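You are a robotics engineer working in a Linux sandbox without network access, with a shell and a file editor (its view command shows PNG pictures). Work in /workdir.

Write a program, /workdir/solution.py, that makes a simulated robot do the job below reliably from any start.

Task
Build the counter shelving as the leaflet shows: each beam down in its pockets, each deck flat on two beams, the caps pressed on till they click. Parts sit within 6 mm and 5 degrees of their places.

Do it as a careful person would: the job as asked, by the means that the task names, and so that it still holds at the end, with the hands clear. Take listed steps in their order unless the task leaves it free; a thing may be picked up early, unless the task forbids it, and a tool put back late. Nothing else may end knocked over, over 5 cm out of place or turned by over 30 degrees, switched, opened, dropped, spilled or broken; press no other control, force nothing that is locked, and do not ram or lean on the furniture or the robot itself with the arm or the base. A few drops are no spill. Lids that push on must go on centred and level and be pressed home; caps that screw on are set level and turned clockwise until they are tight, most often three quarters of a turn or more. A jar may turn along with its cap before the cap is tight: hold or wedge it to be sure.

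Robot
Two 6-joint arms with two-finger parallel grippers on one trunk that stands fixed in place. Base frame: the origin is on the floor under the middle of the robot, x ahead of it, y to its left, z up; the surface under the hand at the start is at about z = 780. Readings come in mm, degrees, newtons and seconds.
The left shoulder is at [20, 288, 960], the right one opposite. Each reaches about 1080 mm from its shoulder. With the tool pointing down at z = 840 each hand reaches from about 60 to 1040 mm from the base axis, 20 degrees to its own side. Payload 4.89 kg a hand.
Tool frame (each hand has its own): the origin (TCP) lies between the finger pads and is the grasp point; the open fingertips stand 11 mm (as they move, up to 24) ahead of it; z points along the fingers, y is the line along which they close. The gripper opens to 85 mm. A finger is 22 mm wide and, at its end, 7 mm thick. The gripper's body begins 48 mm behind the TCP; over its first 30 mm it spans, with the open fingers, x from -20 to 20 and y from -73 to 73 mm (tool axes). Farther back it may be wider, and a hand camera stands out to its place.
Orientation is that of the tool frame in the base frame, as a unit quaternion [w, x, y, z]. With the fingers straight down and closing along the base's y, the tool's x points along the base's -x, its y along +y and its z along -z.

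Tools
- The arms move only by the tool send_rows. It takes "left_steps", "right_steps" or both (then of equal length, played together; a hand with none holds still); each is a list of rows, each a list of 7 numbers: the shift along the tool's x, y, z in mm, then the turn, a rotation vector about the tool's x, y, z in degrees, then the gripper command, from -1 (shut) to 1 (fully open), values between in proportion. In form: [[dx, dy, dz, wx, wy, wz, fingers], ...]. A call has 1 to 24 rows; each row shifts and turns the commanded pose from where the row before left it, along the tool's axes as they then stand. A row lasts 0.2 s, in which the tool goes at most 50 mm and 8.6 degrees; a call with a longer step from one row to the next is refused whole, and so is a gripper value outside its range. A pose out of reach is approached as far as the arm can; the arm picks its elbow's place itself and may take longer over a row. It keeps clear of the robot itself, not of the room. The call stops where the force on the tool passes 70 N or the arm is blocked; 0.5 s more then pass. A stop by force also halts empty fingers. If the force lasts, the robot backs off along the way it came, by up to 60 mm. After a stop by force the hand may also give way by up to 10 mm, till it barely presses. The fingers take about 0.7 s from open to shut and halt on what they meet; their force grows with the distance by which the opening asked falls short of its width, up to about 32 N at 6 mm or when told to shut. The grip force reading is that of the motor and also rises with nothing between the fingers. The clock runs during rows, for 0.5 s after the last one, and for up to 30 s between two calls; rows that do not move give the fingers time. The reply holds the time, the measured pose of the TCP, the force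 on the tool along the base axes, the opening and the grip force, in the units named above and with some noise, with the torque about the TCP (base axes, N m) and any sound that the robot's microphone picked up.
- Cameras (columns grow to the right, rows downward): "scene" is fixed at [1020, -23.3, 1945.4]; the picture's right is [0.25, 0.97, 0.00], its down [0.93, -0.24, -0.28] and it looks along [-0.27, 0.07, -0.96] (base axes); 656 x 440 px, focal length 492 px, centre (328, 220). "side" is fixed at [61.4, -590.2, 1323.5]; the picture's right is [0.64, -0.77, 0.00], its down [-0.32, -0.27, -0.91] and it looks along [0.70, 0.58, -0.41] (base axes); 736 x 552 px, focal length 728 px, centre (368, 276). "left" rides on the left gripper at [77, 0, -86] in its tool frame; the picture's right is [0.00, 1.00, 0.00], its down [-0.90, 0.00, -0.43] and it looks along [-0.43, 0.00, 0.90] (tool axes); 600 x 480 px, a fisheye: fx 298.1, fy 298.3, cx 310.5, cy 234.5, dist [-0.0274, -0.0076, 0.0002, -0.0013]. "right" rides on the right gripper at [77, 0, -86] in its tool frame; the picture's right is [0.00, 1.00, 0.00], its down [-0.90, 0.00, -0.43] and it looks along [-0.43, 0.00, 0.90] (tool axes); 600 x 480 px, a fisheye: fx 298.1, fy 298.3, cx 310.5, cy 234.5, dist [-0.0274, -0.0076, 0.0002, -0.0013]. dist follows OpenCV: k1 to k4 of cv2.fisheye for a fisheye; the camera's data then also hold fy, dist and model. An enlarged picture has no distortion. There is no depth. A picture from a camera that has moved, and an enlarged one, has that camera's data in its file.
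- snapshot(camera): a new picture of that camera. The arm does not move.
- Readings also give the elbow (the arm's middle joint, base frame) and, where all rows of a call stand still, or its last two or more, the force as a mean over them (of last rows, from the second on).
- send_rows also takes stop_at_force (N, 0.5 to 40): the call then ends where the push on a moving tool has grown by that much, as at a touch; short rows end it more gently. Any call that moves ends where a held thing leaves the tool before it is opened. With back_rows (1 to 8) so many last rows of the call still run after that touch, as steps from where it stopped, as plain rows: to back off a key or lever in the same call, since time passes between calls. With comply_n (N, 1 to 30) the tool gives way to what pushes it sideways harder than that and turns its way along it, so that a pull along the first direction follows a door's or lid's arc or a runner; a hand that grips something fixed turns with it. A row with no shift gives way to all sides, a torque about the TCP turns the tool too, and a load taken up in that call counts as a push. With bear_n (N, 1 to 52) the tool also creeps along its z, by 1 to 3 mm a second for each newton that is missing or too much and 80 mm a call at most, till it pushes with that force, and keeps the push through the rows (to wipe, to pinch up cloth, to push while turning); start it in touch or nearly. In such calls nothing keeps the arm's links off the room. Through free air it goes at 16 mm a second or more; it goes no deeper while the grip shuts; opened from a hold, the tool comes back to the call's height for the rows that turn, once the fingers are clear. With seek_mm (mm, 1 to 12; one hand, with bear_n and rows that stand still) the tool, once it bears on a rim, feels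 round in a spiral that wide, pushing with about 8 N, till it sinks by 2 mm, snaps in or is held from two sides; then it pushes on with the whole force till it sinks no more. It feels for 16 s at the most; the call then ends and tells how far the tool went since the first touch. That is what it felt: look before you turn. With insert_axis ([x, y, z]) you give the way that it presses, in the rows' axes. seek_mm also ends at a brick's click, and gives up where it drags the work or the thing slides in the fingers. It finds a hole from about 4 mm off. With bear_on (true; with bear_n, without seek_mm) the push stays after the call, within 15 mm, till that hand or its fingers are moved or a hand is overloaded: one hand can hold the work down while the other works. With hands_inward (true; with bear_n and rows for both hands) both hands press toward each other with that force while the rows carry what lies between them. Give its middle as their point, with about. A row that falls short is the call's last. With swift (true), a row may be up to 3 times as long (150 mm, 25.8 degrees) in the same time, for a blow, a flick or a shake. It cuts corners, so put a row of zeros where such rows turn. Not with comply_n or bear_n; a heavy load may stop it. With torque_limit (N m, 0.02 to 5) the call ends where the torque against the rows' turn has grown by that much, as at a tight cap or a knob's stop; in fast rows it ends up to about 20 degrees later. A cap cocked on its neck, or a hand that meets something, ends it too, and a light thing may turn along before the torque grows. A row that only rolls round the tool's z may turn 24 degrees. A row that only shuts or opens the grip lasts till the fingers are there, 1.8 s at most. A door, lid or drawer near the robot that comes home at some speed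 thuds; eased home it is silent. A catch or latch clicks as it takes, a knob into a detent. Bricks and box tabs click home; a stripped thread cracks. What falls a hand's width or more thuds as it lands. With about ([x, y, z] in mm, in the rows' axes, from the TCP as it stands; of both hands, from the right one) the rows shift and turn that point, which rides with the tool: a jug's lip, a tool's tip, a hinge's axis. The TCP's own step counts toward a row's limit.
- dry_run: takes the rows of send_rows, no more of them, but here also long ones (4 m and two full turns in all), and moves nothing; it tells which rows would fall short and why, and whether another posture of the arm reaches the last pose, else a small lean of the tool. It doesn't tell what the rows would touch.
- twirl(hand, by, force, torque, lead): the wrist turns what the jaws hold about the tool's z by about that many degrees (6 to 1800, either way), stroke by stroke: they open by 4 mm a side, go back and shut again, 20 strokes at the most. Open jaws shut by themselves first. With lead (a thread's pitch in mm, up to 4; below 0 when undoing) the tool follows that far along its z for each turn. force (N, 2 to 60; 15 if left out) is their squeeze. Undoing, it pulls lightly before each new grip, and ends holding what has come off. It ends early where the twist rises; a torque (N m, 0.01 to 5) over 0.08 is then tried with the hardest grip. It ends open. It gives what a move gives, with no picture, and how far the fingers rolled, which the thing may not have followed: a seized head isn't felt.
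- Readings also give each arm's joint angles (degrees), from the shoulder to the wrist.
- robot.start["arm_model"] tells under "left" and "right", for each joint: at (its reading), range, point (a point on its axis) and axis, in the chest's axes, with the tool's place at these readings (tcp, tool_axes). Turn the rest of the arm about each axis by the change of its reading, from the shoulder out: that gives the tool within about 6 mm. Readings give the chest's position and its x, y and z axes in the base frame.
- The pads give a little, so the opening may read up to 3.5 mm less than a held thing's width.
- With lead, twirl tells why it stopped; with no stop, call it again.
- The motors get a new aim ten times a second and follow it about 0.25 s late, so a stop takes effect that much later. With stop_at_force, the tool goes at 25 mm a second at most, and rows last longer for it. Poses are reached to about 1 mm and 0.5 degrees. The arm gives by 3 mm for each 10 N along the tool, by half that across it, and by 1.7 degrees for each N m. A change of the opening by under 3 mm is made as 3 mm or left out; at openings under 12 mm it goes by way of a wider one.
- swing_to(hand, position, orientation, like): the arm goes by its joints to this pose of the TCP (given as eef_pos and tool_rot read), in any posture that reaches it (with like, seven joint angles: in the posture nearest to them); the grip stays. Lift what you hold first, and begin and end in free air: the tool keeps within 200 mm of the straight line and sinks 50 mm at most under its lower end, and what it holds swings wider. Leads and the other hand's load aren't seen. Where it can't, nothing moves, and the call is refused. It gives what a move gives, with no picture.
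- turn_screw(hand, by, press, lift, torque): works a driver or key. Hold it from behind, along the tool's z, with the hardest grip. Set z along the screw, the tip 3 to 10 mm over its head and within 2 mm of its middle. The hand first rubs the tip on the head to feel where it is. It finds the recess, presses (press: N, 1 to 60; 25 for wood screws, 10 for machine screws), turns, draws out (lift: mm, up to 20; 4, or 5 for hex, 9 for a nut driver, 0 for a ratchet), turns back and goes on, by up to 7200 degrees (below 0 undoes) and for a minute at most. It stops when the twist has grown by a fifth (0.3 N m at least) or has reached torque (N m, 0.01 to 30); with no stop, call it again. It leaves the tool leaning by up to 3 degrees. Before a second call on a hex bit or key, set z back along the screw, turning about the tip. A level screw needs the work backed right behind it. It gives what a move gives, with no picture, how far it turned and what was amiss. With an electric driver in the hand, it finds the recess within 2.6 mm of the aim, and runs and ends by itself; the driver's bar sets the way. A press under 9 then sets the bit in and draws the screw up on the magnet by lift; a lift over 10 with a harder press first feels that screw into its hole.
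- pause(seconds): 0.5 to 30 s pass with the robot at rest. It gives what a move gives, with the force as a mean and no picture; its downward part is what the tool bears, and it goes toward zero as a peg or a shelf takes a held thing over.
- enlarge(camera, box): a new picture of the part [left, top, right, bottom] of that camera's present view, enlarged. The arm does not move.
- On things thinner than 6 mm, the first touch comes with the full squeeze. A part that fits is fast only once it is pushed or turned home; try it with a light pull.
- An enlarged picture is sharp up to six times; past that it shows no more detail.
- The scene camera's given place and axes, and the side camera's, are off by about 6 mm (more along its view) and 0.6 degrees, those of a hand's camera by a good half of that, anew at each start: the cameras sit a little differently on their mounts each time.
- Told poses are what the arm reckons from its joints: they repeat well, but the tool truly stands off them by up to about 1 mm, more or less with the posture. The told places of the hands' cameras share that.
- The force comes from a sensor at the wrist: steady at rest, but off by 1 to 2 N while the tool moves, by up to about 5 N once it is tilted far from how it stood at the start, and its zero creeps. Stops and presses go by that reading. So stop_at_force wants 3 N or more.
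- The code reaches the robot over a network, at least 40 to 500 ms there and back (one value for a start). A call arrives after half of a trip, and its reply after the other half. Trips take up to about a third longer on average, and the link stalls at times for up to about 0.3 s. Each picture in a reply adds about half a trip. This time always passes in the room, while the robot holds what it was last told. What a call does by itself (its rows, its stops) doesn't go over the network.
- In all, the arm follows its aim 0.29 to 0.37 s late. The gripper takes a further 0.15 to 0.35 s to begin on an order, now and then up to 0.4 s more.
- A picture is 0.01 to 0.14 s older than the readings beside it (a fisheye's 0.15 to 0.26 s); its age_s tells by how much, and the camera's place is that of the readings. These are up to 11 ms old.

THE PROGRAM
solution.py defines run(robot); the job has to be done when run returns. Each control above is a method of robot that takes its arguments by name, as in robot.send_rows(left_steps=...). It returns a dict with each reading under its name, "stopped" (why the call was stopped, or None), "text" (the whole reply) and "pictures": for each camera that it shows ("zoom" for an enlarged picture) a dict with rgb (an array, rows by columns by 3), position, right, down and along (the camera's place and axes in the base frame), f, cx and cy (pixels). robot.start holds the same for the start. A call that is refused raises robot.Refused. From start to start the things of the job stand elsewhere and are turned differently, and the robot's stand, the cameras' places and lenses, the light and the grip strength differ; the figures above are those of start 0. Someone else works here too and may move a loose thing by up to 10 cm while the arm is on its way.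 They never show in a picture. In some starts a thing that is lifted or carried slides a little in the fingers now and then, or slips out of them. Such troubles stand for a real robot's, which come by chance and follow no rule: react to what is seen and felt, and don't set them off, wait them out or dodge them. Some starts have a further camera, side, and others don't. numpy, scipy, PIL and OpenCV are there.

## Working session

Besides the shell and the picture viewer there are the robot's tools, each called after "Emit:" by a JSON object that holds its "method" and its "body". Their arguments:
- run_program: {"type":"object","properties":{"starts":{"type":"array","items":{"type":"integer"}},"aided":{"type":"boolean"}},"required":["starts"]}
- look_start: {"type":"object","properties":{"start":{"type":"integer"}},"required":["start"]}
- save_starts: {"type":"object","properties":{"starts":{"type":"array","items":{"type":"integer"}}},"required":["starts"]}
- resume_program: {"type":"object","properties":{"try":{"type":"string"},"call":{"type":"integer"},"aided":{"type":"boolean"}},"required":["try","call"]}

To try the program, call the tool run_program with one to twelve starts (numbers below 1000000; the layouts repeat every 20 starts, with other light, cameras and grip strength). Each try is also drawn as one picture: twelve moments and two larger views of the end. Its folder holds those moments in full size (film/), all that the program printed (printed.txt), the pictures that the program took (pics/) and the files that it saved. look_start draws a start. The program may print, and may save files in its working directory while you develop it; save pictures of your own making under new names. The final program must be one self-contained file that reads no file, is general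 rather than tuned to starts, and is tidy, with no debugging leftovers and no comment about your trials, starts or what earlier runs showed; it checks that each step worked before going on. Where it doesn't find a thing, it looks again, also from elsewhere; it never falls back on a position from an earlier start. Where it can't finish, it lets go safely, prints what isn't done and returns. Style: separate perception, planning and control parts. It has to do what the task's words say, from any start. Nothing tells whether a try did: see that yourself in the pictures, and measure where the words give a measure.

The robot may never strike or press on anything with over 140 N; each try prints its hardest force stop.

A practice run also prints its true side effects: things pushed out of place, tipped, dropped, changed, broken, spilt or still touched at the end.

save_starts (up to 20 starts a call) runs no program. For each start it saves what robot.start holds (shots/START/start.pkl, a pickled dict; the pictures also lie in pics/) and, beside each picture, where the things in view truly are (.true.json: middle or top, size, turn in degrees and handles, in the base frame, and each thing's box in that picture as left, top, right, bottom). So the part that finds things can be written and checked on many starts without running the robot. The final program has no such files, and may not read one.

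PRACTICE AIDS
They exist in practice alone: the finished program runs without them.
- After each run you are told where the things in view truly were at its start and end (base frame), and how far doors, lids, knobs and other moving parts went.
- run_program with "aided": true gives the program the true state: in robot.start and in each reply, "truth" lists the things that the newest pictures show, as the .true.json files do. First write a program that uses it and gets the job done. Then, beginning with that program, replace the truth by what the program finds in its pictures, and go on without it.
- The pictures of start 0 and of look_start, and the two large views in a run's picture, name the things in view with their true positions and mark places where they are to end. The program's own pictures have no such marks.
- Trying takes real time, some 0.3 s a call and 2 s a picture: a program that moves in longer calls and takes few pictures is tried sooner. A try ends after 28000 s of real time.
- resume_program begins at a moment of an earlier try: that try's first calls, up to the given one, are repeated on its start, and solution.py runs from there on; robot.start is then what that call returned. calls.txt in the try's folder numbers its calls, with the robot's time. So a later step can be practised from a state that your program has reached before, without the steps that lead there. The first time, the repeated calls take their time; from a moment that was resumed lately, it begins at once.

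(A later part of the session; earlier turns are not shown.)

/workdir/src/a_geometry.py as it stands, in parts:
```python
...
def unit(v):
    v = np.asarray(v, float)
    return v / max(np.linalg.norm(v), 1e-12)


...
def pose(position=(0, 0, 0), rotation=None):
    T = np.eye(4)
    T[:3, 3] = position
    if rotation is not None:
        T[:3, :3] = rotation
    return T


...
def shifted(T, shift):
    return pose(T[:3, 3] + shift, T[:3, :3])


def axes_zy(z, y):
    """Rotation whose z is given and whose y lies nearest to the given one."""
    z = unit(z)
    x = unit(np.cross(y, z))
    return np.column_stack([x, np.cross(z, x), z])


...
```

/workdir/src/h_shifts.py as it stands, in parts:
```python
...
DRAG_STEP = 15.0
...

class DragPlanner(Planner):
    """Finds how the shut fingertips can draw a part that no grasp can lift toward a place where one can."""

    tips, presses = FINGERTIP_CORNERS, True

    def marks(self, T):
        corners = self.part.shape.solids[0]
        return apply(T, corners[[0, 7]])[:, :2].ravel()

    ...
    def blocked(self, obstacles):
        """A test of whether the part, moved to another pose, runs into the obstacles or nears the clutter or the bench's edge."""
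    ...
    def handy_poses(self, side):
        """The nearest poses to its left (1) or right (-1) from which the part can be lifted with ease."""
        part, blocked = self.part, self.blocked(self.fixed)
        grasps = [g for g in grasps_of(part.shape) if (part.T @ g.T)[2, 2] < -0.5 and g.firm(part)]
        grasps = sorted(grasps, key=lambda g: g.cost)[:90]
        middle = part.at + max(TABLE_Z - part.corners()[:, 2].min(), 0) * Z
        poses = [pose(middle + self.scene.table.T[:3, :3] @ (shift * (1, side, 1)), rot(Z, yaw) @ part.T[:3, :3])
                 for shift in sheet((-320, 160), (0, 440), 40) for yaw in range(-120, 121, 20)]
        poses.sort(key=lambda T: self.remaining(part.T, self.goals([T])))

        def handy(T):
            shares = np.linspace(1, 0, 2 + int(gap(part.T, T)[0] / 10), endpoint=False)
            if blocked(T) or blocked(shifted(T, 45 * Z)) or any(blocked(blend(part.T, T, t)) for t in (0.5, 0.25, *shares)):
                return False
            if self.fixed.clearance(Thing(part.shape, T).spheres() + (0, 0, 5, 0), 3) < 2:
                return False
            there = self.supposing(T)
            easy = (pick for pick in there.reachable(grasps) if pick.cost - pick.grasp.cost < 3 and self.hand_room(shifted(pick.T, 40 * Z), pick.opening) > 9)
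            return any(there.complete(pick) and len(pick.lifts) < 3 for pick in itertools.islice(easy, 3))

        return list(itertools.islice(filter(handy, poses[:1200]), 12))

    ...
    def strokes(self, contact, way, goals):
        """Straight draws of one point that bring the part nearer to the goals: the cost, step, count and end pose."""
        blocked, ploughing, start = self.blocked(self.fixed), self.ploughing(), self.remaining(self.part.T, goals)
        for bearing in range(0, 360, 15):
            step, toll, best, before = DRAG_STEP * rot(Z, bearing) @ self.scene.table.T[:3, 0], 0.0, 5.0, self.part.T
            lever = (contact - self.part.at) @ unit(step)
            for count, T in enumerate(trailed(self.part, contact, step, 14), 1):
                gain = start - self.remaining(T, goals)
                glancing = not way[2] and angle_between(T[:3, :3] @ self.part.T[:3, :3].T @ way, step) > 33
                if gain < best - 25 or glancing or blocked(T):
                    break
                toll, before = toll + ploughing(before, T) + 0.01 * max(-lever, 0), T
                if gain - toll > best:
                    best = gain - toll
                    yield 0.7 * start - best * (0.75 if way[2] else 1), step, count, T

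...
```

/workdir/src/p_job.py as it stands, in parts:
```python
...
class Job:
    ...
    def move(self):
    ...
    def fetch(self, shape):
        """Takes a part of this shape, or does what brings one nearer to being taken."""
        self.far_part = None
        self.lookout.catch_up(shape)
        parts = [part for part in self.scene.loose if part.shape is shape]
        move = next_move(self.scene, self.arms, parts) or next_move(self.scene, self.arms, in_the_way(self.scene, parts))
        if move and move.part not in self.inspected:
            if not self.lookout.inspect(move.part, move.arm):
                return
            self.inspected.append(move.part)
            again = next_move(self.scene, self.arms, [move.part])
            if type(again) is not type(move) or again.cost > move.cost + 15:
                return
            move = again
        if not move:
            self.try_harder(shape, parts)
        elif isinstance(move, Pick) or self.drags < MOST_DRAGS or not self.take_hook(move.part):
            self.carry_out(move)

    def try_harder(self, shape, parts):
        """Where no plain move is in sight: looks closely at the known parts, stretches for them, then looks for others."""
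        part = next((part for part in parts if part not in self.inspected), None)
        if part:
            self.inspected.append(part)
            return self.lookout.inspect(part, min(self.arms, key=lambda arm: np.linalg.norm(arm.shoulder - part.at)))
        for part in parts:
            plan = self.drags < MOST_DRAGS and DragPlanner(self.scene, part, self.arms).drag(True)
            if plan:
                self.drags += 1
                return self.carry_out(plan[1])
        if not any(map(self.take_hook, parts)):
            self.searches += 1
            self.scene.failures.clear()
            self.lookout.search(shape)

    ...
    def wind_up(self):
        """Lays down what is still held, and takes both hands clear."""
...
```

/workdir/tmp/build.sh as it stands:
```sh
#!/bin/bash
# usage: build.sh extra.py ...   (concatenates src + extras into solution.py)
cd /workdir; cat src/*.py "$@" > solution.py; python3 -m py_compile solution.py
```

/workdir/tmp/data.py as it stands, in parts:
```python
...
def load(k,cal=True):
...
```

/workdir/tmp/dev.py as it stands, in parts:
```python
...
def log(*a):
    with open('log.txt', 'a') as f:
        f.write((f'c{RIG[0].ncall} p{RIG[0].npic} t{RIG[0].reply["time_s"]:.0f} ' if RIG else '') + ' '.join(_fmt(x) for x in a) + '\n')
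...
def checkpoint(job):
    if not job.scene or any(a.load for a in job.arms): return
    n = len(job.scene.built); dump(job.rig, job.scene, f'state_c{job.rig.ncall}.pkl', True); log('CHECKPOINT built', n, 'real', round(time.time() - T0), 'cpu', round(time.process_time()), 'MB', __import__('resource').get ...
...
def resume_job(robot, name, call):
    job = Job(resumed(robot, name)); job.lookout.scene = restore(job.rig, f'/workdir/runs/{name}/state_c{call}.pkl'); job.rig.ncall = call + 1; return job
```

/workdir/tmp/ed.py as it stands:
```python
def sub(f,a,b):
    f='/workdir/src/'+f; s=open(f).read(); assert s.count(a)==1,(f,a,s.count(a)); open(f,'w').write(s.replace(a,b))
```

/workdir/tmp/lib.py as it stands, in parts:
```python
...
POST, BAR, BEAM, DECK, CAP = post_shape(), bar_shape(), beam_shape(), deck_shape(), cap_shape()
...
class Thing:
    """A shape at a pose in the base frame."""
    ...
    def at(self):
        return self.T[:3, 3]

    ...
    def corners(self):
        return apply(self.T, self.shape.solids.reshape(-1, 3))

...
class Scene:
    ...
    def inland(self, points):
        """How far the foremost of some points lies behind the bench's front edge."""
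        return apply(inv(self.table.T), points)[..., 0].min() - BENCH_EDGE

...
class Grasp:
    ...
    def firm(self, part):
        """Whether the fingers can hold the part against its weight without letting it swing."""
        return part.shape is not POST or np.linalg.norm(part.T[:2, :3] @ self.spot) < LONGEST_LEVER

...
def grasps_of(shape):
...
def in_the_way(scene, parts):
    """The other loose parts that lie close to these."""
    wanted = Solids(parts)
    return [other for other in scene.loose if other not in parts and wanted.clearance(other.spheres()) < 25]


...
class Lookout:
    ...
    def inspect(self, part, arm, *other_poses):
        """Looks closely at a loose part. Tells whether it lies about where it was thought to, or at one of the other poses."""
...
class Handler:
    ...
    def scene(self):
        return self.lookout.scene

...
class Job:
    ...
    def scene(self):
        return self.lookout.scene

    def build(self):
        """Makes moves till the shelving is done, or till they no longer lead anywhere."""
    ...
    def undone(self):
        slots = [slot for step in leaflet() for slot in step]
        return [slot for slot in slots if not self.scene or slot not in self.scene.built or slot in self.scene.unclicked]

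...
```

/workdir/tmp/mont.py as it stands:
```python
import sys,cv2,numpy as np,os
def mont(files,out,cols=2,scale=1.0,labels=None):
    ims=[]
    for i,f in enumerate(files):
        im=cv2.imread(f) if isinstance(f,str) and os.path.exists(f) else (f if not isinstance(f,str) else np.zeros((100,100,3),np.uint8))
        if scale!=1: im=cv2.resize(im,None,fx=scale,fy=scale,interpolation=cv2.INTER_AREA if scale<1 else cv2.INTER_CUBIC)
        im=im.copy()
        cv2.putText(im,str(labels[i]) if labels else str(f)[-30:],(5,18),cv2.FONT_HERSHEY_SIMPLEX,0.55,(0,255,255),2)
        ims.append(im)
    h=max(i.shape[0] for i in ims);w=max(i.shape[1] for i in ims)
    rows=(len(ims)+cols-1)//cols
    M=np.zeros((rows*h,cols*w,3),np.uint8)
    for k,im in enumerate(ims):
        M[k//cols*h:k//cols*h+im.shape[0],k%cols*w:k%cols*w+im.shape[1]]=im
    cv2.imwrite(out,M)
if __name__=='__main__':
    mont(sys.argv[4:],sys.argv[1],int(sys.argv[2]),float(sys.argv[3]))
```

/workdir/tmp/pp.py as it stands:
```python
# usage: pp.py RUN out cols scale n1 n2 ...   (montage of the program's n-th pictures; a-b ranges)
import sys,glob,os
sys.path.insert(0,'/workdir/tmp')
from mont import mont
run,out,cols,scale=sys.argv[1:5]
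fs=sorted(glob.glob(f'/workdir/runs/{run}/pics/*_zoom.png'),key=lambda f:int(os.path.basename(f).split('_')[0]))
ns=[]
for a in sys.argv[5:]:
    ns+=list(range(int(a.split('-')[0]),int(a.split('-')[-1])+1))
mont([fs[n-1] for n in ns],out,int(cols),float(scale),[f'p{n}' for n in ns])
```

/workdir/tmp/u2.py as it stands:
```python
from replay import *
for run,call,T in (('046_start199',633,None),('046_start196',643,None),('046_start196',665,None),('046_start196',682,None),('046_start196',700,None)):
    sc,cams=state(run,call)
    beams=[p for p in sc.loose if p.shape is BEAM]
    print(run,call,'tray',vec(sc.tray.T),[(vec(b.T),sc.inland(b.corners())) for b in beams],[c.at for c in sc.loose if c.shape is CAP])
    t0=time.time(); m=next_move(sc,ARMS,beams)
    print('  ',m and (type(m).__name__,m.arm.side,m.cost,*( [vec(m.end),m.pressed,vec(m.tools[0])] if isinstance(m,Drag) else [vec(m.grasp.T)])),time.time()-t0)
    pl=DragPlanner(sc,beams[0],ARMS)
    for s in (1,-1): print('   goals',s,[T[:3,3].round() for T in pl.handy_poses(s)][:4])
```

```bash
cd /workdir/tmp; export OMP_NUM_THREADS=1; python3 - <<'E'
from ed import sub
sub('h_shifts.py','''        part, blocked = self.part, self.blocked(self.fixed)
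        grasps = [g for g in grasps_of(part.shape) if (part.T @ g.T)[2, 2] < -0.5 and g.firm(part)]
''','''        part, blocked = settled(self.part), self.blocked(self.fixed)
        grasps = [g for g in grasps_of(part.shape) if (part.T @ g.T)[2, 2] < -0.5 and g.firm(part)]
''')
sub('h_shifts.py','''class DragPlanner(Planner):''','''def settled(part):
    """A part as it lies once it has been drawn clear: a beam that leans on something sinks flat."""
    if part.shape is not BEAM or abs(part.T[2, 2]) > 0.9:
        return part
    along = unit(part.T[:3, 0] * (1, 1, 0))
    T = pose(part.at, axes_zy(np.cross(along, np.sign(part.T[2, 1]) * Z), np.sign(part.T[2, 1]) * Z))
    return Thing(BEAM, shifted(T, (part.corners()[:, 2].min() + 4 - part.at[2]) * Z))


class DragPlanner(Planner):''')
sub('h_shifts.py','''            lever = (contact - self.part.at) @ unit(step)
''','''            lever = (contact - self.part.at) @ unit(step)
            # What is moved from behind may swerve, so that isn't done along the bench's edge.
            if lever < -5 and step[0] < DRAG_STEP / 2 and self.scene.inland(self.part.corners()) < 30:
                continue
''')
E
grep -n "def axes_zy" -A5 ../src/a_geometry.py; python3 u2.py
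```

```text
58:def axes_zy(z, y):
59-    """Rotation whose z is given and whose y lies nearest to the given one."""
60-    z = unit(z)
61-    x = unit(np.cross(y, z))
62-    return np.column_stack([x, np.cross(z, x), z])
63-
046_start199 633 tray [658.9   49.06 788.32  -0.    -0.     0.03] [(array([ 582.06, -280.42,  783.11,   63.33,   62.64,   72.73]), np.float64(2.7174441712539874))] [array([ 635.41, -132.39,  796.85]), array([ 699.24, -131.42,  796.78]), array([698.23, 232.3 , 797.52]), array([579.24, 233.88, 790.47])]
   ('Drag', 'right', np.float64(90.2232612619875), array([ 582.16, -460.42,  783.11,   63.33,   62.64,   72.73]), np.True_, array([ 575.68, -270.2 ,  811.81,  117.78,  -68.04,   46.9 ])) 4.418405771255493
   goals 1 []
   goals -1 [array([ 582., -400.,  784.]), array([ 582., -440.,  784.]), array([ 582., -480.,  784.]), array([ 582., -520.,  784.])]
046_start196 643 tray [708.05  49.65 787.93   0.     0.    -0.  ] [(array([ 642.84, -279.91,  786.24,  -69.34,  -70.39,   71.26]), np.float64(13.013835632400514))] [array([684.65, 232.49, 796.96]), array([ 685.41, -131.65,  797.14]), array([729.85, 223.71, 797.25])]
   ('Drag', 'right', np.float64(90.3982005469619), array([ 642.82, -489.91,  786.23,  -69.34,  -70.39,   71.26]), np.True_, array([ 636.71, -269.53,  814.89,  116.68,  -69.4 ,   46.21])) 3.453594446182251
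   goals 1 []
   goals -1 [array([ 643., -520.,  785.]), array([ 643., -560.,  785.]), array([ 643., -600.,  785.])]
046_start196 665 tray [708.05  49.65 787.93   0.     0.    -0.  ] [(array([ 638.29, -280.76,  789.17,  -89.93,  -90.53,   52.16]), np.float64(10.679580157722626))] [array([684.65, 232.49, 796.96]), array([ 685.41, -131.65,  797.14]), array([729.85, 223.71, 797.25])]
   ('Drag', 'right', np.float64(90.43045048338242), array([ 638.27, -490.76,  789.17,  -89.93,  -90.53,   52.16]), np.True_, array([ 632.16, -270.38,  818.42,  116.69,  -69.37,   46.22])) 9.45711064338684
   goals 1 []
   goals -1 [array([ 638., -521.,  784.]), array([ 638., -561.,  784.]), array([ 678., -561.,  784.]), array([ 638., -601.,  784.])]
046_start196 682 tray [708.05  49.65 787.93   0.     0.    -0.  ] [(array([ 636.9 , -280.51,  788.6 ,  -87.97,  -88.33,   54.22]), np.float64(9.168098724899323))] [array([684.65, 232.49, 796.96]), array([ 685.41, -131.65,  797.14]), array([729.85, 223.71, 797.25])]
   ('Drag', 'right', np.float64(90.345010023438), array([ 636.87, -490.51,  788.59,  -87.95,  -88.36,   54.24]), np.True_, array([ 631.34, -304.8 ,  817.43,  114.18,  -72.37,   44.66])) 9.576060771942139
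   goals 1 []
   goals -1 [array([ 637., -521.,  784.]), array([ 677., -521.,  784.]), array([ 637., -561.,  784.]), array([ 677., -561.,  784.])]
046_start196 700 tray [708.05  49.65 787.93   0.     0.    -0.  ] [(array([ 633.  , -280.33,  783.75,  -71.64,  -72.22,   67.56]), np.float64(5.350826507262013))] [array([684.65, 232.49, 796.96]), array([ 685.41, -131.65,  797.14]), array([729.85, 223.71, 797.25])]
   ('Drag', 'right', np.float64(90.2232092762874), array([ 632.99, -460.33,  783.75,  -71.64,  -72.22,   67.56]), np.True_, array([ 626.85, -269.97,  812.42,  116.82,  -69.22,   46.3 ])) 3.7639336585998535
   goals 1 []
   goals -1 [array([ 633., -400.,  784.]), array([ 633., -440.,  784.]), array([ 633., -480.,  784.]), array([ 633., -520.,  784.])]
```

```bash
cd /workdir/tmp; export OMP_NUM_THREADS=1; python3 - <<'E'
from ed import sub
sub('p_job.py','''        if not move:
            self.try_harder(shape, parts)
        elif''','''        if isinstance(move, Drag) and shape is not POST and self.inspect_one(in_the_way(self.scene, [move.part])):
            return
        if not move:
            self.try_harder(shape, parts)
        elif''')
sub('p_job.py','''    def try_harder(self, shape, parts):
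        """Where no plain move is in sight: looks closely at the known parts, stretches for them, then looks for others."""
        part = next((part for part in parts if part not in self.inspected), None)
        if part:
            self.inspected.append(part)
            return self.lookout.inspect(part, min(self.arms, key=lambda arm: np.linalg.norm(arm.shoulder - part.at)))
''','''    def inspect_one(self, parts):
        """Looks closely at one of these parts that hasn't been looked at since the last move. Tells whether there was one."""
        part = next((part for part in parts if part not in self.inspected), None)
        if part:
            self.inspected.append(part)
            self.lookout.inspect(part, min(self.arms, key=lambda arm: np.linalg.norm(arm.shoulder - part.at)))
        return bool(part)

    def try_harder(self, shape, parts):
        """Where no plain move is in sight: looks closely at the known parts, stretches for them, then looks for others."""
        if self.inspect_one(parts):
            return
''')
E
cat > u3.py <<'E'
from replay import *
for f in sorted(glob.glob('/workdir/runs/046_start199/state_c*.pkl'),key=lambda f:int(f.split('_c')[-1][:-4])):
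    d=pickle.load(open(f,'rb'))
    print(f.split('_c')[-1],[ (T[:3,3].round().astype(int).tolist(),round(math.degrees(math.acos(min(1,T[2,2]))))) for k,T in d['things'][3:] if k=='beam' and 755<T[0,3]<800])
E
python3 u3.py
cat > e44.py <<'E'
def run(robot):
    job = resume_job(robot, '046_start199', 633)
    for _ in range(14):
        try: job.move()
        except Trouble as t: log('TROUBLE', t); job.inspected = []
        checkpoint(job)
        if sum(s.shape is BEAM for s in job.scene.built) == 6: break
    job.wind_up()
E
cd ..; tmp/build.sh tmp/dev.py tmp/e44.py; ls shots/199/pics
```

```text
45.pkl [([776, -280, 806], 81)]
75.pkl [([776, -280, 806], 81)]
114.pkl [([775, -280, 806], 81)]
145.pkl [([775, -280, 806], 81)]
152.pkl [([775, -280, 806], 81)]
170.pkl [([775, -280, 806], 81)]
191.pkl [([775, -280, 806], 81)]
197.pkl [([775, -280, 806], 81)]
238.pkl [([775, -280, 806], 81)]
250.pkl [([775, -280, 806], 81)]
264.pkl [([775, -280, 806], 81)]
296.pkl [([775, -280, 806], 81)]
344.pkl [([775, -280, 806], 81)]
389.pkl [([775, -280, 806], 81)]
423.pkl [([775, -280, 806], 81)]
467.pkl [([775, -280, 806], 81)]
488.pkl [([775, -280, 806], 81)]
498.pkl [([775, -280, 806], 81)]
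512.pkl [([775, -280, 806], 81)]
516.pkl [([781, -279, 798], 1)]
556.pkl [([781, -279, 798], 1)]
587.pkl [([781, -279, 798], 1)]
633.pkl []
662.pkl []
709.pkl []
750.pkl []
791.pkl []
832.pkl []
000_left.json
000_left.png
000_left.true.json
000_right.json
000_right.png
000_right.true.json
000_scene.json
000_scene.png
000_scene.true.json
000_side.json
000_side.png
000_side.true.json
```

Emit:
{"method": "resume_program", "body": {"try": "046_start199", "call": 633}}

```text
start 199: the program ran to its end; ended at 1779 s after 95 calls; force stops 0; side effects: none; picture: runs/048_start199/film.png
truly, at the start (base frame, mm): shelving post middle [856.0, -156.0, 811.0], turned -156.0 degrees; shelving post middle [766.0, -249.0, 816.0], turned 179.0 degrees; shelving post middle [859.0, -264.0, 913.0], turned 96.0 degrees; shelving beam middle [781.0, -279.0, 799.0], turned -90.0 degrees; shelving beam middle [748.0, -280.0, 799.0], turned -90.0 degrees; shelving beam middle [715.0, -280.0, 799.0], turned -90.0 degrees; shelving beam middle [682.0, -280.0, 799.0], turned -90.0 degrees; shelving beam middle [649.0, -280.0, 799.0], turned -90.0 degrees; shelving beam middle [615.0, -280.0, 799.0], turned -90.0 degrees; shelving deck middle [657.0, 407.0, 806.0], turned 92.0 degrees; shelving deck middle [759.0, 376.0, 806.0], turned -90.0 degrees; shelving deck middle [949.0, 381.0, 805.0], turned 98.0 degrees; post cap middle [578.0, 234.0, 790.0], turned 105.0 degrees; post cap middle [697.0, 232.0, 797.0], turned -90.0 degrees; post cap middle [635.0, -132.0, 797.0], turned -90.0 degrees; post cap middle [699.0, -131.0, 797.0], turned -90.0 degrees
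truly, at the end (base frame, mm): shelving post middle [698.0, -60.0, 921.0], turned 90.0 degrees; shelving post middle [617.0, 160.0, 921.0], turned 90.0 degrees; shelving post middle [618.0, -60.0, 921.0], turned 90.0 degrees; shelving post middle [697.0, 160.0, 921.0], turned 90.0 degrees; shelving beam middle [698.0, 50.0, 1019.0], turned 90.0 degrees; shelving beam middle [617.0, 50.0, 944.0], turned -90.0 degrees; shelving beam middle [697.0, 52.0, 869.0], turned 90.0 degrees; shelving beam middle [697.0, 51.0, 944.0], turned -90.0 degrees; shelving beam middle [618.0, 49.0, 869.0], turned 90.0 degrees; shelving beam middle [617.0, 51.0, 1019.0], turned -90.0 degrees; shelving deck middle [657.0, 49.0, 967.0], turned 90.0 degrees; shelving deck middle [658.0, 49.0, 892.0], turned -90.0 degrees; shelving deck middle [950.0, 381.0, 804.0], turned 98.0 degrees; post cap middle [578.0, 234.0, 790.0], turned 105.0 degrees; post cap middle [697.0, 232.0, 797.0], turned -90.0 degrees; post cap middle [635.0, -132.0, 797.0], turned -90.0 degrees
```

```bash
cd /workdir; grep -v -E "  post |shelving " runs/048_start199/log.txt | cut -c1-200 | head -70; ls runs | tail -3
```

```text
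c639 p2 t1593 inspect beam [582.1 -280.4 783.1] [0.69 0.69 0.68] [[2.27 6.50] [2.25 6.53] [2.26 6.51]]
c639 p2 t1593 MOVE Drag beam [582.0 -280.1 785.3 68.4 67.2 69.8] right 90.2 [582.1 -460.1 785.3 68.4 67.2 69.8] True [575.6 -269.9 814.0]
c644 p3 t1612 glance 0.83 47.2 [-0.73 0.32 -0.49] 0.67
c647 p3 t1618 touch True [0.20 -0.02 -2.10] [-0.30 -1.10 0.80]
c648 p3 t1620   drag 0 [0.30 0.08 -2.30] [-2.60 -2.50 11.5]
c649 p3 t1622   drag 1 [0.30 -13.7 -2.00] [0.00 2.80 6.90]
c650 p3 t1624   drag 2 [0.40 -28.8 -2.00] [0.30 1.80 7.30]
c651 p3 t1626   drag 3 [0.40 -43.5 -2.00] [0.50 3.30 8.00]
c652 p3 t1628   drag 4 [0.30 -58.2 -2.20] [1.10 3.10 8.00]
c653 p3 t1630   drag 5 [0.30 -73.0 -2.00] [-0.50 3.10 7.60]
c654 p3 t1632   drag 6 [0.20 -87.8 -2.10] [0.40 3.10 7.80]
c655 p3 t1635   drag 7 [0.80 -102.9 -2.10] [-0.60 3.80 9.40]
c656 p3 t1637   drag 8 [0.40 -118.3 -2.10] [-0.10 3.40 7.70]
c657 p3 t1639   drag 9 [0.80 -133.5 -2.10] [0.90 2.60 7.10]
c658 p3 t1641   drag 10 [0.20 -149.1 -2.20] [0.40 1.90 6.50]
c659 p3 t1643   drag 11 [0.70 -163.7 -1.90] [2.00 2.90 9.30]
c666 p5 t1656 inspect beam [582.1 -460.1 785.3] [0.70 0.65 0.65 -0.03] [[2.94 18.9] [2.64 18.2] [2.81 26.0] [184.6 17.5]]
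c666 p5 t1656 CHECKPOINT built 11 real 2021 cpu 12 MB 188
c666 p5 t1656 MOVE Drag beam [580.8 -458.8 783.1 54.3 53.2 77.8] right 90.2 [625.9 -536.7 783.1 54.3 53.2 77.8] True [578.2 -447.0 812.0]
c670 p6 t1668 glance 0.49 28.7 [-1.03 -0.03 -0.25] 0.35
c673 p6 t1673 touch True [-0.34 -0.17 -0.01] [-0.50 -0.60 1.10]
c674 p6 t1675   drag 0 [-0.34 0.03 -0.21] [-3.40 -1.80 11.6]
c675 p6 t1677   drag 1 [6.86 -11.9 -0.01] [-3.40 3.40 7.80]
c676 p6 t1680   drag 2 [14.4 -25.1 -0.11] [-4.20 2.60 7.50]
c677 p6 t1682   drag 3 [21.8 -38.6 -0.11] [-1.80 2.40 8.00]
c678 p6 t1684   drag 4 [28.8 -51.9 -0.01] [-1.20 2.40 7.40]
c679 p6 t1686   drag 5 [36.6 -64.7 -0.31] [-1.50 1.10 7.10]
c685 p8 t1697 inspect beam [625.9 -536.7 783.1] [0.30 0.81 0.79 -0.03] [[1.12 5.35] [2.79 21.4] [2.79 21.4] [98.2 3.09]]
c685 p8 t1697 CHECKPOINT built 11 real 2086 cpu 18 MB 188
c685 p8 t1697 MOVE Pick beam [623.6 -535.3 783.8 66.4 73.2 73.5] right -5.25 [5.06 23.6 0.00 -12.7 -121.0 121.0]
c688 p9 t1705 glance 0.84 70.9 [0.01 0.18 -0.10] 0.07
c690 p9 t1710 approach None [-0.52 0.09 0.72 0.21 -0.10 -0.24] [0.20 0.50 0.10]
c691 p9 t1712 shut 22.0 22 [0.10 0.70 0.70] 32.7
c693 p9 t1719 lifted 22.0 [-0.30 0.30 -1.10]
c694 p10 t1719 load 1 False 0.81 39.8 [-0.29 0.01 0.32 0.00 -0.11 -0.00]
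c694 p10 t1719 INSERT front beam of level 3 0.00
c696 p10 t1729 watched True [-161.5 100.8 253.4]
c698 p12 t1729 load 2 True 0.81 114.8 [0.75 1.09 -0.66 -0.09 -0.22 0.33]
c698 p12 t1729 align [-0.89 2.37 1.54] 0.18 False
c701 p14 t1732 load 2 True 0.81 114.5 [-0.26 0.01 0.18 -0.07 0.11 -0.05]
c701 p14 t1732 align [0.24 -0.01 0.16] 0.24 False
c706 p17 t1738 load 3 True 0.67 108.2 [-0.21 -1.31 -0.71 -0.46 0.26 -0.71]
c706 p17 t1738 align [-1.44 0.58 0.57] 0.73 False
c711 p20 t1744 load 3 True 0.81 132.8 [-0.11 0.05 -0.24 -0.49 0.15 0.17]
c711 p20 t1744 align [-0.01 -0.31 0.11] 0.85 False
c719 p23 t1754 load 3 True 0.81 133.3 [0.38 0.17 0.23 -0.28 0.11 0.07]
c719 p23 t1754 align [0.57 -0.10 0.31] 0.33 False
c721 p23 t1761 descend 6 True [-0.55 0.44 -0.62] [1.80 -1.20 1.40] [0.05 0.12 0.16]
c725 p25 t1765 SEATED front beam of level 3 0.87 146.4 [0.06 0.11 -0.38 -0.08 0.19 -0.09]
c725 p25 t1765 CHECKPOINT built 12 real 2204 cpu 24 MB 188
046_start198
046_start199
048_start199
```

View /workdir/runs/048_start199/film.png

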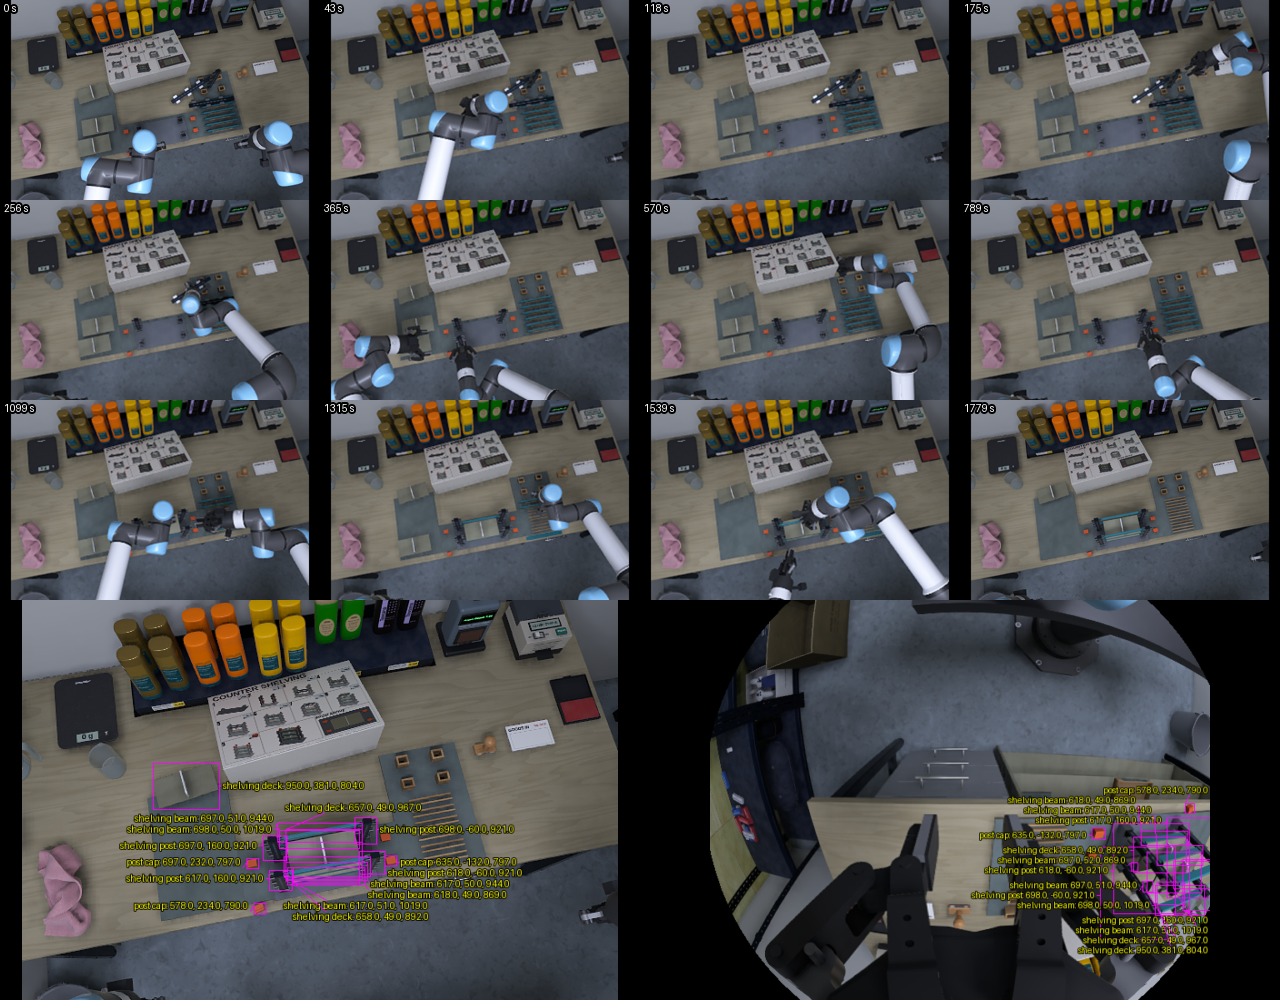

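```bash
cd /workdir/tmp; export OMP_NUM_THREADS=1; cat plan1.py; cat > e44.py <<'E'
def run(robot):
    job = resume_job(robot, '046_start196', 643)
    job.build()
    job.wind_up()
    print([str(s) for s in job.undone()])
E
cd ..; tmp/build.sh tmp/dev.py tmp/e44.py; cd tmp; (nohup python3 plan1.py > plan1_13.txt 2>&1 &) ; sleep 5
```

```text
from top import *
def simulate(sc,shape,k,count,moves=14):
    msg=f'== {k} {shape.kind}:'; ims=[]
    for it in range(moves):
        if not count: break
        t0=time.time(); parts=[t for t in sc.loose if t.shape is shape]
        mv=next_move(sc,ARMS,parts) or next_move(sc,ARMS,in_the_way(sc,parts))
        if not mv: msg+=f' STUCK {[say(p) for p in parts]} {time.time()-t0:.0f}s'; ims.append(top(sc,title=f'{k} stuck',S=.3)[0]); break
        if isinstance(mv,Pick):
            pl=Planner(sc,mv.part,ARMS); g=mv.grasp; pc=mv.part.shape is shape and pl.insertion(mv.arm,g)
            if pc:
                msg+=f' direct {mv.arm.side[0]} c{mv.cost:.0f} {time.time()-t0:.0f}s;'
                sc.loose.remove(mv.part); sc.built[pc.slot]=Thing(shape,pc.poses[-1]); count-=1; continue
            pc=pl.staging(mv.arm,g)
            msg+=f' STAGE {mv.part.shape.kind} c{mv.cost:.0f} {time.time()-t0:.0f}s;'
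            mv.part.T=pc.poses[-1]; continue
        dr=mv; z=dr.tools[0][:3,2]
        msg+=f' {"PRESS" if dr.pressed else "PUSH"} {dr.arm.side[0]} n{len(dr.tools)-1} az{math.degrees(math.atan2(z[1],z[0])):.0f} p{math.degrees(math.asin(-z[2])):.0f} {time.time()-t0:.0f}s;'
        im,px=top(sc,[Thing(dr.part.shape,dr.end)],title=f'{k} {"press" if dr.pressed else "push"}',S=.3); a,b,c=px([apply(dr.tools[0],22*Z),apply(dr.tools[-1],22*Z),apply(dr.tools[0],-120*Z)])
        cv2.line(im,tuple(a),tuple(b),(0,0,255),2,cv2.LINE_AA,4); cv2.line(im,tuple(a),tuple(c),(0,200,255),2,cv2.LINE_AA,4); ims.append(im)
        dr.part.T=dr.end; sc.drag_goals[dr.part]=dr.goals
    return msg,ims
def job(k): return simulate(scene_of(k),POST,k,4)
if __name__=='__main__':
    from multiprocessing import Pool
    cv2.setNumThreads(1); ims=[]
    for m,i in Pool(2).imap(job,[int(a) for a in sys.argv[1:]] or [k for k in KS if k!=14]): print(m,flush=True); ims+=i
    cv2.imwrite('m1.png',grid(ims,4))
```

Emit:
{"method": "resume_program", "body": {"try": "046_start196", "call": 643}}

```text
start 196: the program ran to its end; ended at 3448 s after 691 calls; force stops 0; side effects: post cap on the floor; picture: runs/049_start196/film.png
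truly, at the start (base frame, mm): shelving post middle [792.0, -171.0, 807.0], turned 95.0 degrees; shelving post middle [755.0, -410.0, 802.0], turned -179.0 degrees; shelving post middle [1047.0, -171.0, 789.0], turned -126.0 degrees; shelving post middle [866.0, -590.0, 796.0], turned 44.0 degrees; shelving beam middle [830.0, -280.0, 799.0], turned -90.0 degrees; shelving beam middle [797.0, -280.0, 799.0], turned -90.0 degrees; shelving beam middle [764.0, -280.0, 799.0], turned -90.0 degrees; shelving beam middle [731.0, -280.0, 799.0], turned -90.0 degrees; shelving beam middle [698.0, -280.0, 799.0], turned -90.0 degrees; shelving beam middle [664.0, -280.0, 799.0], turned -90.0 degrees; shelving deck middle [688.0, 394.0, 806.0], turned 77.0 degrees; shelving deck middle [815.0, 375.0, 806.0], turned -90.0 degrees; shelving deck middle [994.0, 441.0, 803.0], turned -147.0 degrees; post cap middle [685.0, 232.0, 797.0], turned -90.0 degrees; post cap middle [729.0, 223.0, 797.0], turned -39.0 degrees; post cap middle [685.0, -132.0, 797.0], turned -90.0 degrees
truly, at the end (base frame, mm): shelving post middle [747.0, -60.0, 921.0], turned -90.0 degrees; shelving post middle [748.0, 159.0, 921.0], turned -90.0 degrees; shelving post middle [669.0, 159.0, 921.0], turned 90.0 degrees; shelving post middle [667.0, -60.0, 921.0], turned 90.0 degrees; shelving beam middle [748.0, 49.0, 944.0], turned 90.0 degrees; shelving beam middle [748.0, 49.0, 1019.0], turned 90.0 degrees; shelving beam middle [668.0, 49.0, 944.0], turned -91.0 degrees; shelving beam middle [748.0, 50.0, 869.0], turned -90.0 degrees; shelving beam middle [668.0, 50.0, 869.0], turned 90.0 degrees; shelving beam middle [669.0, 50.0, 1019.0], turned 89.0 degrees; shelving deck middle [708.0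, 49.0, 967.0], turned 89.0 degrees; shelving deck middle [708.0, 49.0, 892.0], turned -90.0 degrees; shelving deck middle [708.0, 50.0, 1042.0], turned -90.0 degrees; post cap middle [669.0, 159.0, 1043.0], turned -91.0 degrees; post cap middle [747.0, -60.0, 1043.0], turned -91.0 degrees; post cap middle [748.0, 158.0, 1043.0], turned -91.0 degrees
['front right cap']
```

```bash
cd /workdir; grep -v -E "  post |shelving |align|load " runs/049_start196/log.txt | cut -c1-200 | head -64; cat tmp/plan1_13.txt | cut -c1-260
```

```text
c649 p2 t1670 inspect beam [642.8 -279.9 786.2] [0.77 -0.01 0.76] [[1.01 5.62] [1.37 12.4] [3.51 28.6]]
c649 p2 t1670 MOVE Drag beam [641.9 -280.2 786.6 -73.1 -74.5 67.7] right 90.4 [641.9 -490.2 786.6 -73.1 -74.5 67.7] True [635.8 -269.9 815.2]
c653 p3 t1684 glance 0.63 27.1 [-0.21 -0.23 0.58] 0.71
c656 p3 t1690 touch True [0.09 0.40 2.76] [-0.60 0.10 0.80]
c657 p3 t1692   drag 0 [0.19 0.50 2.56] [-2.90 -1.30 10.4]
c663 p5 t1703 inspect beam [641.9 -280.2 786.6] [0.32 0.79 0.78 0.78] [[3.25 2.30] [5.55 20.8] [5.55 20.8] [5.55 20.8]]
c663 p5 t1703 CHECKPOINT built 11 real 1902 cpu 13 MB 187
c663 p5 t1703 MOVE Drag beam [636.9 -280.7 788.8 -88.0 -88.4 54.1] right 90.4 [636.8 -490.7 788.8 -88.0 -88.5 54.1] True [631.3 -305.0 817.6]
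c667 p6 t1720 glance 0.70 25.3 [-0.08 -0.04 -0.16] 0.29
c670 p6 t1727 touch True [-0.23 -0.09 -1.96] [-0.20 0.10 0.90]
c671 p6 t1728   drag 0 [-0.23 0.11 -2.06] [-1.90 -1.60 10.4]
c672 p6 t1731   drag 1 [-0.63 -12.8 -2.06] [-2.10 4.90 7.10]
c673 p6 t1733   drag 2 [0.07 -28.0 -1.96] [-1.90 4.40 7.40]
c674 p6 t1735   drag 3 [0.07 -42.6 -2.16] [-1.50 4.10 7.00]
c675 p6 t1738   drag 4 [-0.13 -58.4 -2.46] [-2.50 4.90 7.60]
c676 p6 t1740   drag 5 [0.17 -73.6 -2.46] [-2.70 4.50 7.20]
c677 p6 t1742   drag 6 [0.27 -89.6 -3.86] [-1.80 1.90 6.20]
c678 p6 t1744   drag 7 [0.87 -104.3 -5.16] [-0.80 2.00 4.00]
c679 p6 t1746   drag 8 [-0.23 -120.4 -7.76] [0.00 0.00 -0.70]
c680 p6 t1749   drag 9 [0.27 -135.1 -10.8] [0.50 0.30 -0.70]
c686 p8 t1760 inspect beam [636.8 -400.7 788.8] [0.13 0.19 0.72 -0.03] [[1.19 176.4] [3.17 176.1] [20.8 16.9] [114.5 21.5]]
c686 p8 t1760 CHECKPOINT built 11 real 1979 cpu 23 MB 187
c686 p8 t1760 MOVE Pick beam [639.5 -380.5 784.5 -72.9 -86.4 69.1] right 12.6 [79.9 -24.2 0.00 -88.6 -18.8 18.8]
c690 p9 t1772 glance 0.54 48.3 [0.26 0.27 -1.24] 0.78
c692 p9 t1778 approach None [-0.05 0.25 -0.09 -0.05 -0.19 0.07] [-2.30 0.70 3.80]
c693 p9 t1780 shut 23.3 22 [0.90 0.60 6.80] 38.2
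c695 p9 t1787 lifted 23.3 [-1.20 -0.20 0.50]
c696 p10 t1787 INSERT front beam of level 3 0.01
c700 p10 t1804 watched True [157.1 215.0 118.2]
c702 p12 t1804 TROUBLE the front beam of level 3 has slid too far in the fingers
c702 p12 t1804 STAGE [740.0 339.7 798.0 -0.00 -127.3 127.3]
c710 p13 t1830 put down -8.86
c712 p13 t1834 CHECKPOINT built 11 real 2051 cpu 26 MB 187
c718 p15 t1876 inspect beam [740.3 340.0 789.3] [0.54 0.69 0.67] [[4.30 2.30] [9.71 1.26] [9.72 1.29]]
c718 p15 t1876 CHECKPOINT built 11 real 2102 cpu 53 MB 187
c718 p15 t1876 MOVE Pick beam [731.9 343.4 792.7 0.58 -128.7 125.7] left -14.5 [-5.06 -23.6 0.00 -89.6 9.42 -9.42]
c721 p16 t1883 glance 0.85 68.3 [0.29 -0.15 0.02] 0.39
c723 p16 t1888 approach None [0.38 0.03 -0.37 0.10 0.18 0.18] [-0.10 -0.10 0.00]
c724 p16 t1890 shut 22.1 22 [-0.20 0.10 0.10] 38.0
c725 p16 t1894 lifted 22.1 [-0.20 -0.20 -0.80]
c726 p17 t1894 INSERT front beam of level 3 0.00
c729 p17 t1909 watched True [193.8 -216.4 131.3]
c751 p28 t1940 descend 6 True [-0.35 0.25 -0.42] [-0.90 2.40 -2.70] [-0.11 -0.33 -0.32]
c755 p30 t1944 SEATED front beam of level 3 0.80 136.2 [-0.01 0.08 -0.26 -0.02 -0.15 -0.08]
c755 p30 t1944 CHECKPOINT built 12 real 2199 cpu 57 MB 187
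c761 p32 t1962 inspect deck [993.6 442.1 791.5] [0.73 0.71 0.69] [[0.90 0.85] [0.98 0.93] [0.98 0.93]]
c761 p32 t1962 MOVE Pick deck [993.3 441.8 790.7 -0.49 3.53 32.6] left 5.55 [0.00 8.37 34.8 116.4 116.4 -20.5]
c765 p33 t1974 glance 0.79 74.4 [0.88 -1.09 0.46] 0.36
c767 p33 t1980 approach None [0.07 -0.63 0.00 -0.19 -0.07 0.05] [-0.40 0.40 0.20]
c768 p33 t1981 shut 0.00 5 [-0.70 0.30 0.30] 30.7
c771 p33 t1988 TROUBLE the fingers didn't shut on a deck
c771 p33 t1988 CHECKPOINT built 12 real 2239 cpu 59 MB 187
c771 p33 t1988 stirred [993.3 441.8]
c777 p36 t2003 gone deck [994.1 440.7 791.2] 0.07
c777 p36 t2003 found deck [[[1079.5 445.7 789.8] 0.60]]
c777 p36 t2003 found cap []
c782 p38 t2022 inspect deck [1079.5 445.7 789.8] [0.60 0.51 0.50] [[0.83 0.61] [2.59 2.61] [2.54 2.61]]
c782 p38 t2022 MOVE Drag deck [1079.5 445.6 789.0 4.15 -0.97 25.8] left 90.4 [984.7 392.1 789.0 4.39 0.08 54.3] False [1081.3 478.3 834.2]
c787 p39 t2041 glance 0.64 40.7 [-0.71 -0.46 -1.00] 1.61
c790 p39 t2048 push [-23.6 -13.0 1.70] [-111.1 -63.5 -0.00] [0.20 0.90 1.10]
c795 p41 t2057 inspect deck [1059.5 434.3 789.0] [0.30 0.59 0.59 0.04] [[2.47 2.62] [3.95 6.91] [4.01 7.10] [21.3 6.89]]
c795 p41 t2057 CHECKPOINT built 12 real 2328 cpu 72 MB 238
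c795 p41 t2057 MOVE Drag deck [1063.2 435.5 788.4 1.56 0.29 25.5] left 90.4 [983.9 416.6 788.4 1.51 0.58 47.1] False [1067.1 465.6 832.7]
c799 p42 t2066 glance 0.70 38.6 [-0.28 -0.61 -0.75] 0.77
== 0 post: direct r c8 2s; direct r c78 4s; direct r c77 2s; PRESS r n14 az36 p38 13s; PUSH r n7 az9 p52 5s; STAGE post c78 2s; direct r c8 0s;
== 1 post: direct r c10 3s; STAGE post c73 10s; direct r c12 1s; PRESS r n14 az29 p52 12s; STAGE post c82 4s; direct l c14 2s; PUSH r n7 az-24 p38 6s; direct r c8 0s;
== 2 post: direct r c4 3s; direct r c13 3s; direct r c6 0s; PRESS r n14 az29 p52 7s; direct r c16 1s;
== 3 post: direct r c4 1s; direct r c12 1s; PRESS r n14 az-51 p52 21s; direct r c81 2s; PRESS r n12 az-19 p52 9s; direct r c79 1s;
== 4 post: direct r c8 1s; direct l c10 1s; direct r c83 1s; PRESS r n7 az50 p38 13s; PUSH r n3 az13 p38 6s; PUSH r n8 az65 p38 5s; PRESS r n9 az11 p38 2s; direct r c7 0s;
== 5 post: direct r c7 2s; direct r c25 1s; direct r c80 1s; direct r c87 0s;
== 6 post: direct r c3 3s; direct r c13 2s; direct r c10 0s; direct r c93 1s;
== 7 post: direct r c11 1s; STAGE post c54 4s; direct r c12 2s; PRESS r n10 az-10 p52 15s; STAGE post c53 3s; direct r c20 1s; STUCK ['[1010   46  787] az-117 el0 roll0'] 8s
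== 8 post: direct r c31 13s; direct r c74 20s; direct r c79 3s; PRESS r n4 az18 p38 12s; PUSH r n3 az15 p38 5s; PRESS r n4 az69 p38 6s; PUSH r n5 az15 p52 4s; STAGE post c67 3s; direct r c8 0s;
== 9 post: direct r c10 3s; direct l c13 2s; direct r c6 1s; PRESS r n14 az33 p38 13s; direct r c79 1s;
== 10 post: direct r c6 3s; direct r c8 1s; PRESS r n14 az6 p52 31s; direct r c8 0s; PRESS r n11 az44 p38 16s; STAGE post c73 7s; direct r c3 1s;
== 11 post: direct r c7 3s; direct r c16 2s; direct l c52 5s; PRESS r n13 az-3 p38 15s; STAGE post c77 2s; direct r c8 0s;
== 12 post: direct r c15 13s; direct r c46 12s; direct r c51 19s; STAGE post c82 3s; direct r c4 1s;
== 13 post: direct r c14 2s; direct l c16 1s; direct r c53 2s; PRESS r n14 az13 p38 9s; PUSH r n6 az30 p38 5s; PUSH r n5 az-27 p52 4s; direct r c11 0s;
== 15 post: direct r c3 3s; direct r c10 1s; direct r c13 1s; PRESS r n13 az22 p52 7s; direct r c79 1s;
== 16 post: direct r c3 2s; direct l c27 1s; STAGE post c53 5s; direct r c20 0s; PRESS r n14 az14 p38 11s; direct r c12 0s;
== 17 post: direct r c46 2s; STAGE post c78 4s; direct r c8 0s; PRESS r n10 az87 p38 23s; STAGE post c53 2s; direct r c8 0s; PRESS r n10 az57 p38 11s; PRESS r n12 az16 p38 4s; STAGE post c86 2s; direct r c9 0s;
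== 18 post: direct r c14 17s; direct r c14 14s; direct r c40 10s; STAGE post c74 11s; direct r c7 0s;
== 19 post: direct r c4 5s; direct r c8 3s; direct r c18 1s; STUCK ['[976  20 787] az-84 el0 roll0'] 11s
```

```bash
cd /workdir; ls runs/049_start196/pics | head -5; python3 tmp/pp.py 049_start196 /tmp/a.png 4 0.55 1-8
```

```text
1006_zoom.json
1006_zoom.png
1013_zoom.json
1013_zoom.png
1015_zoom.json
```

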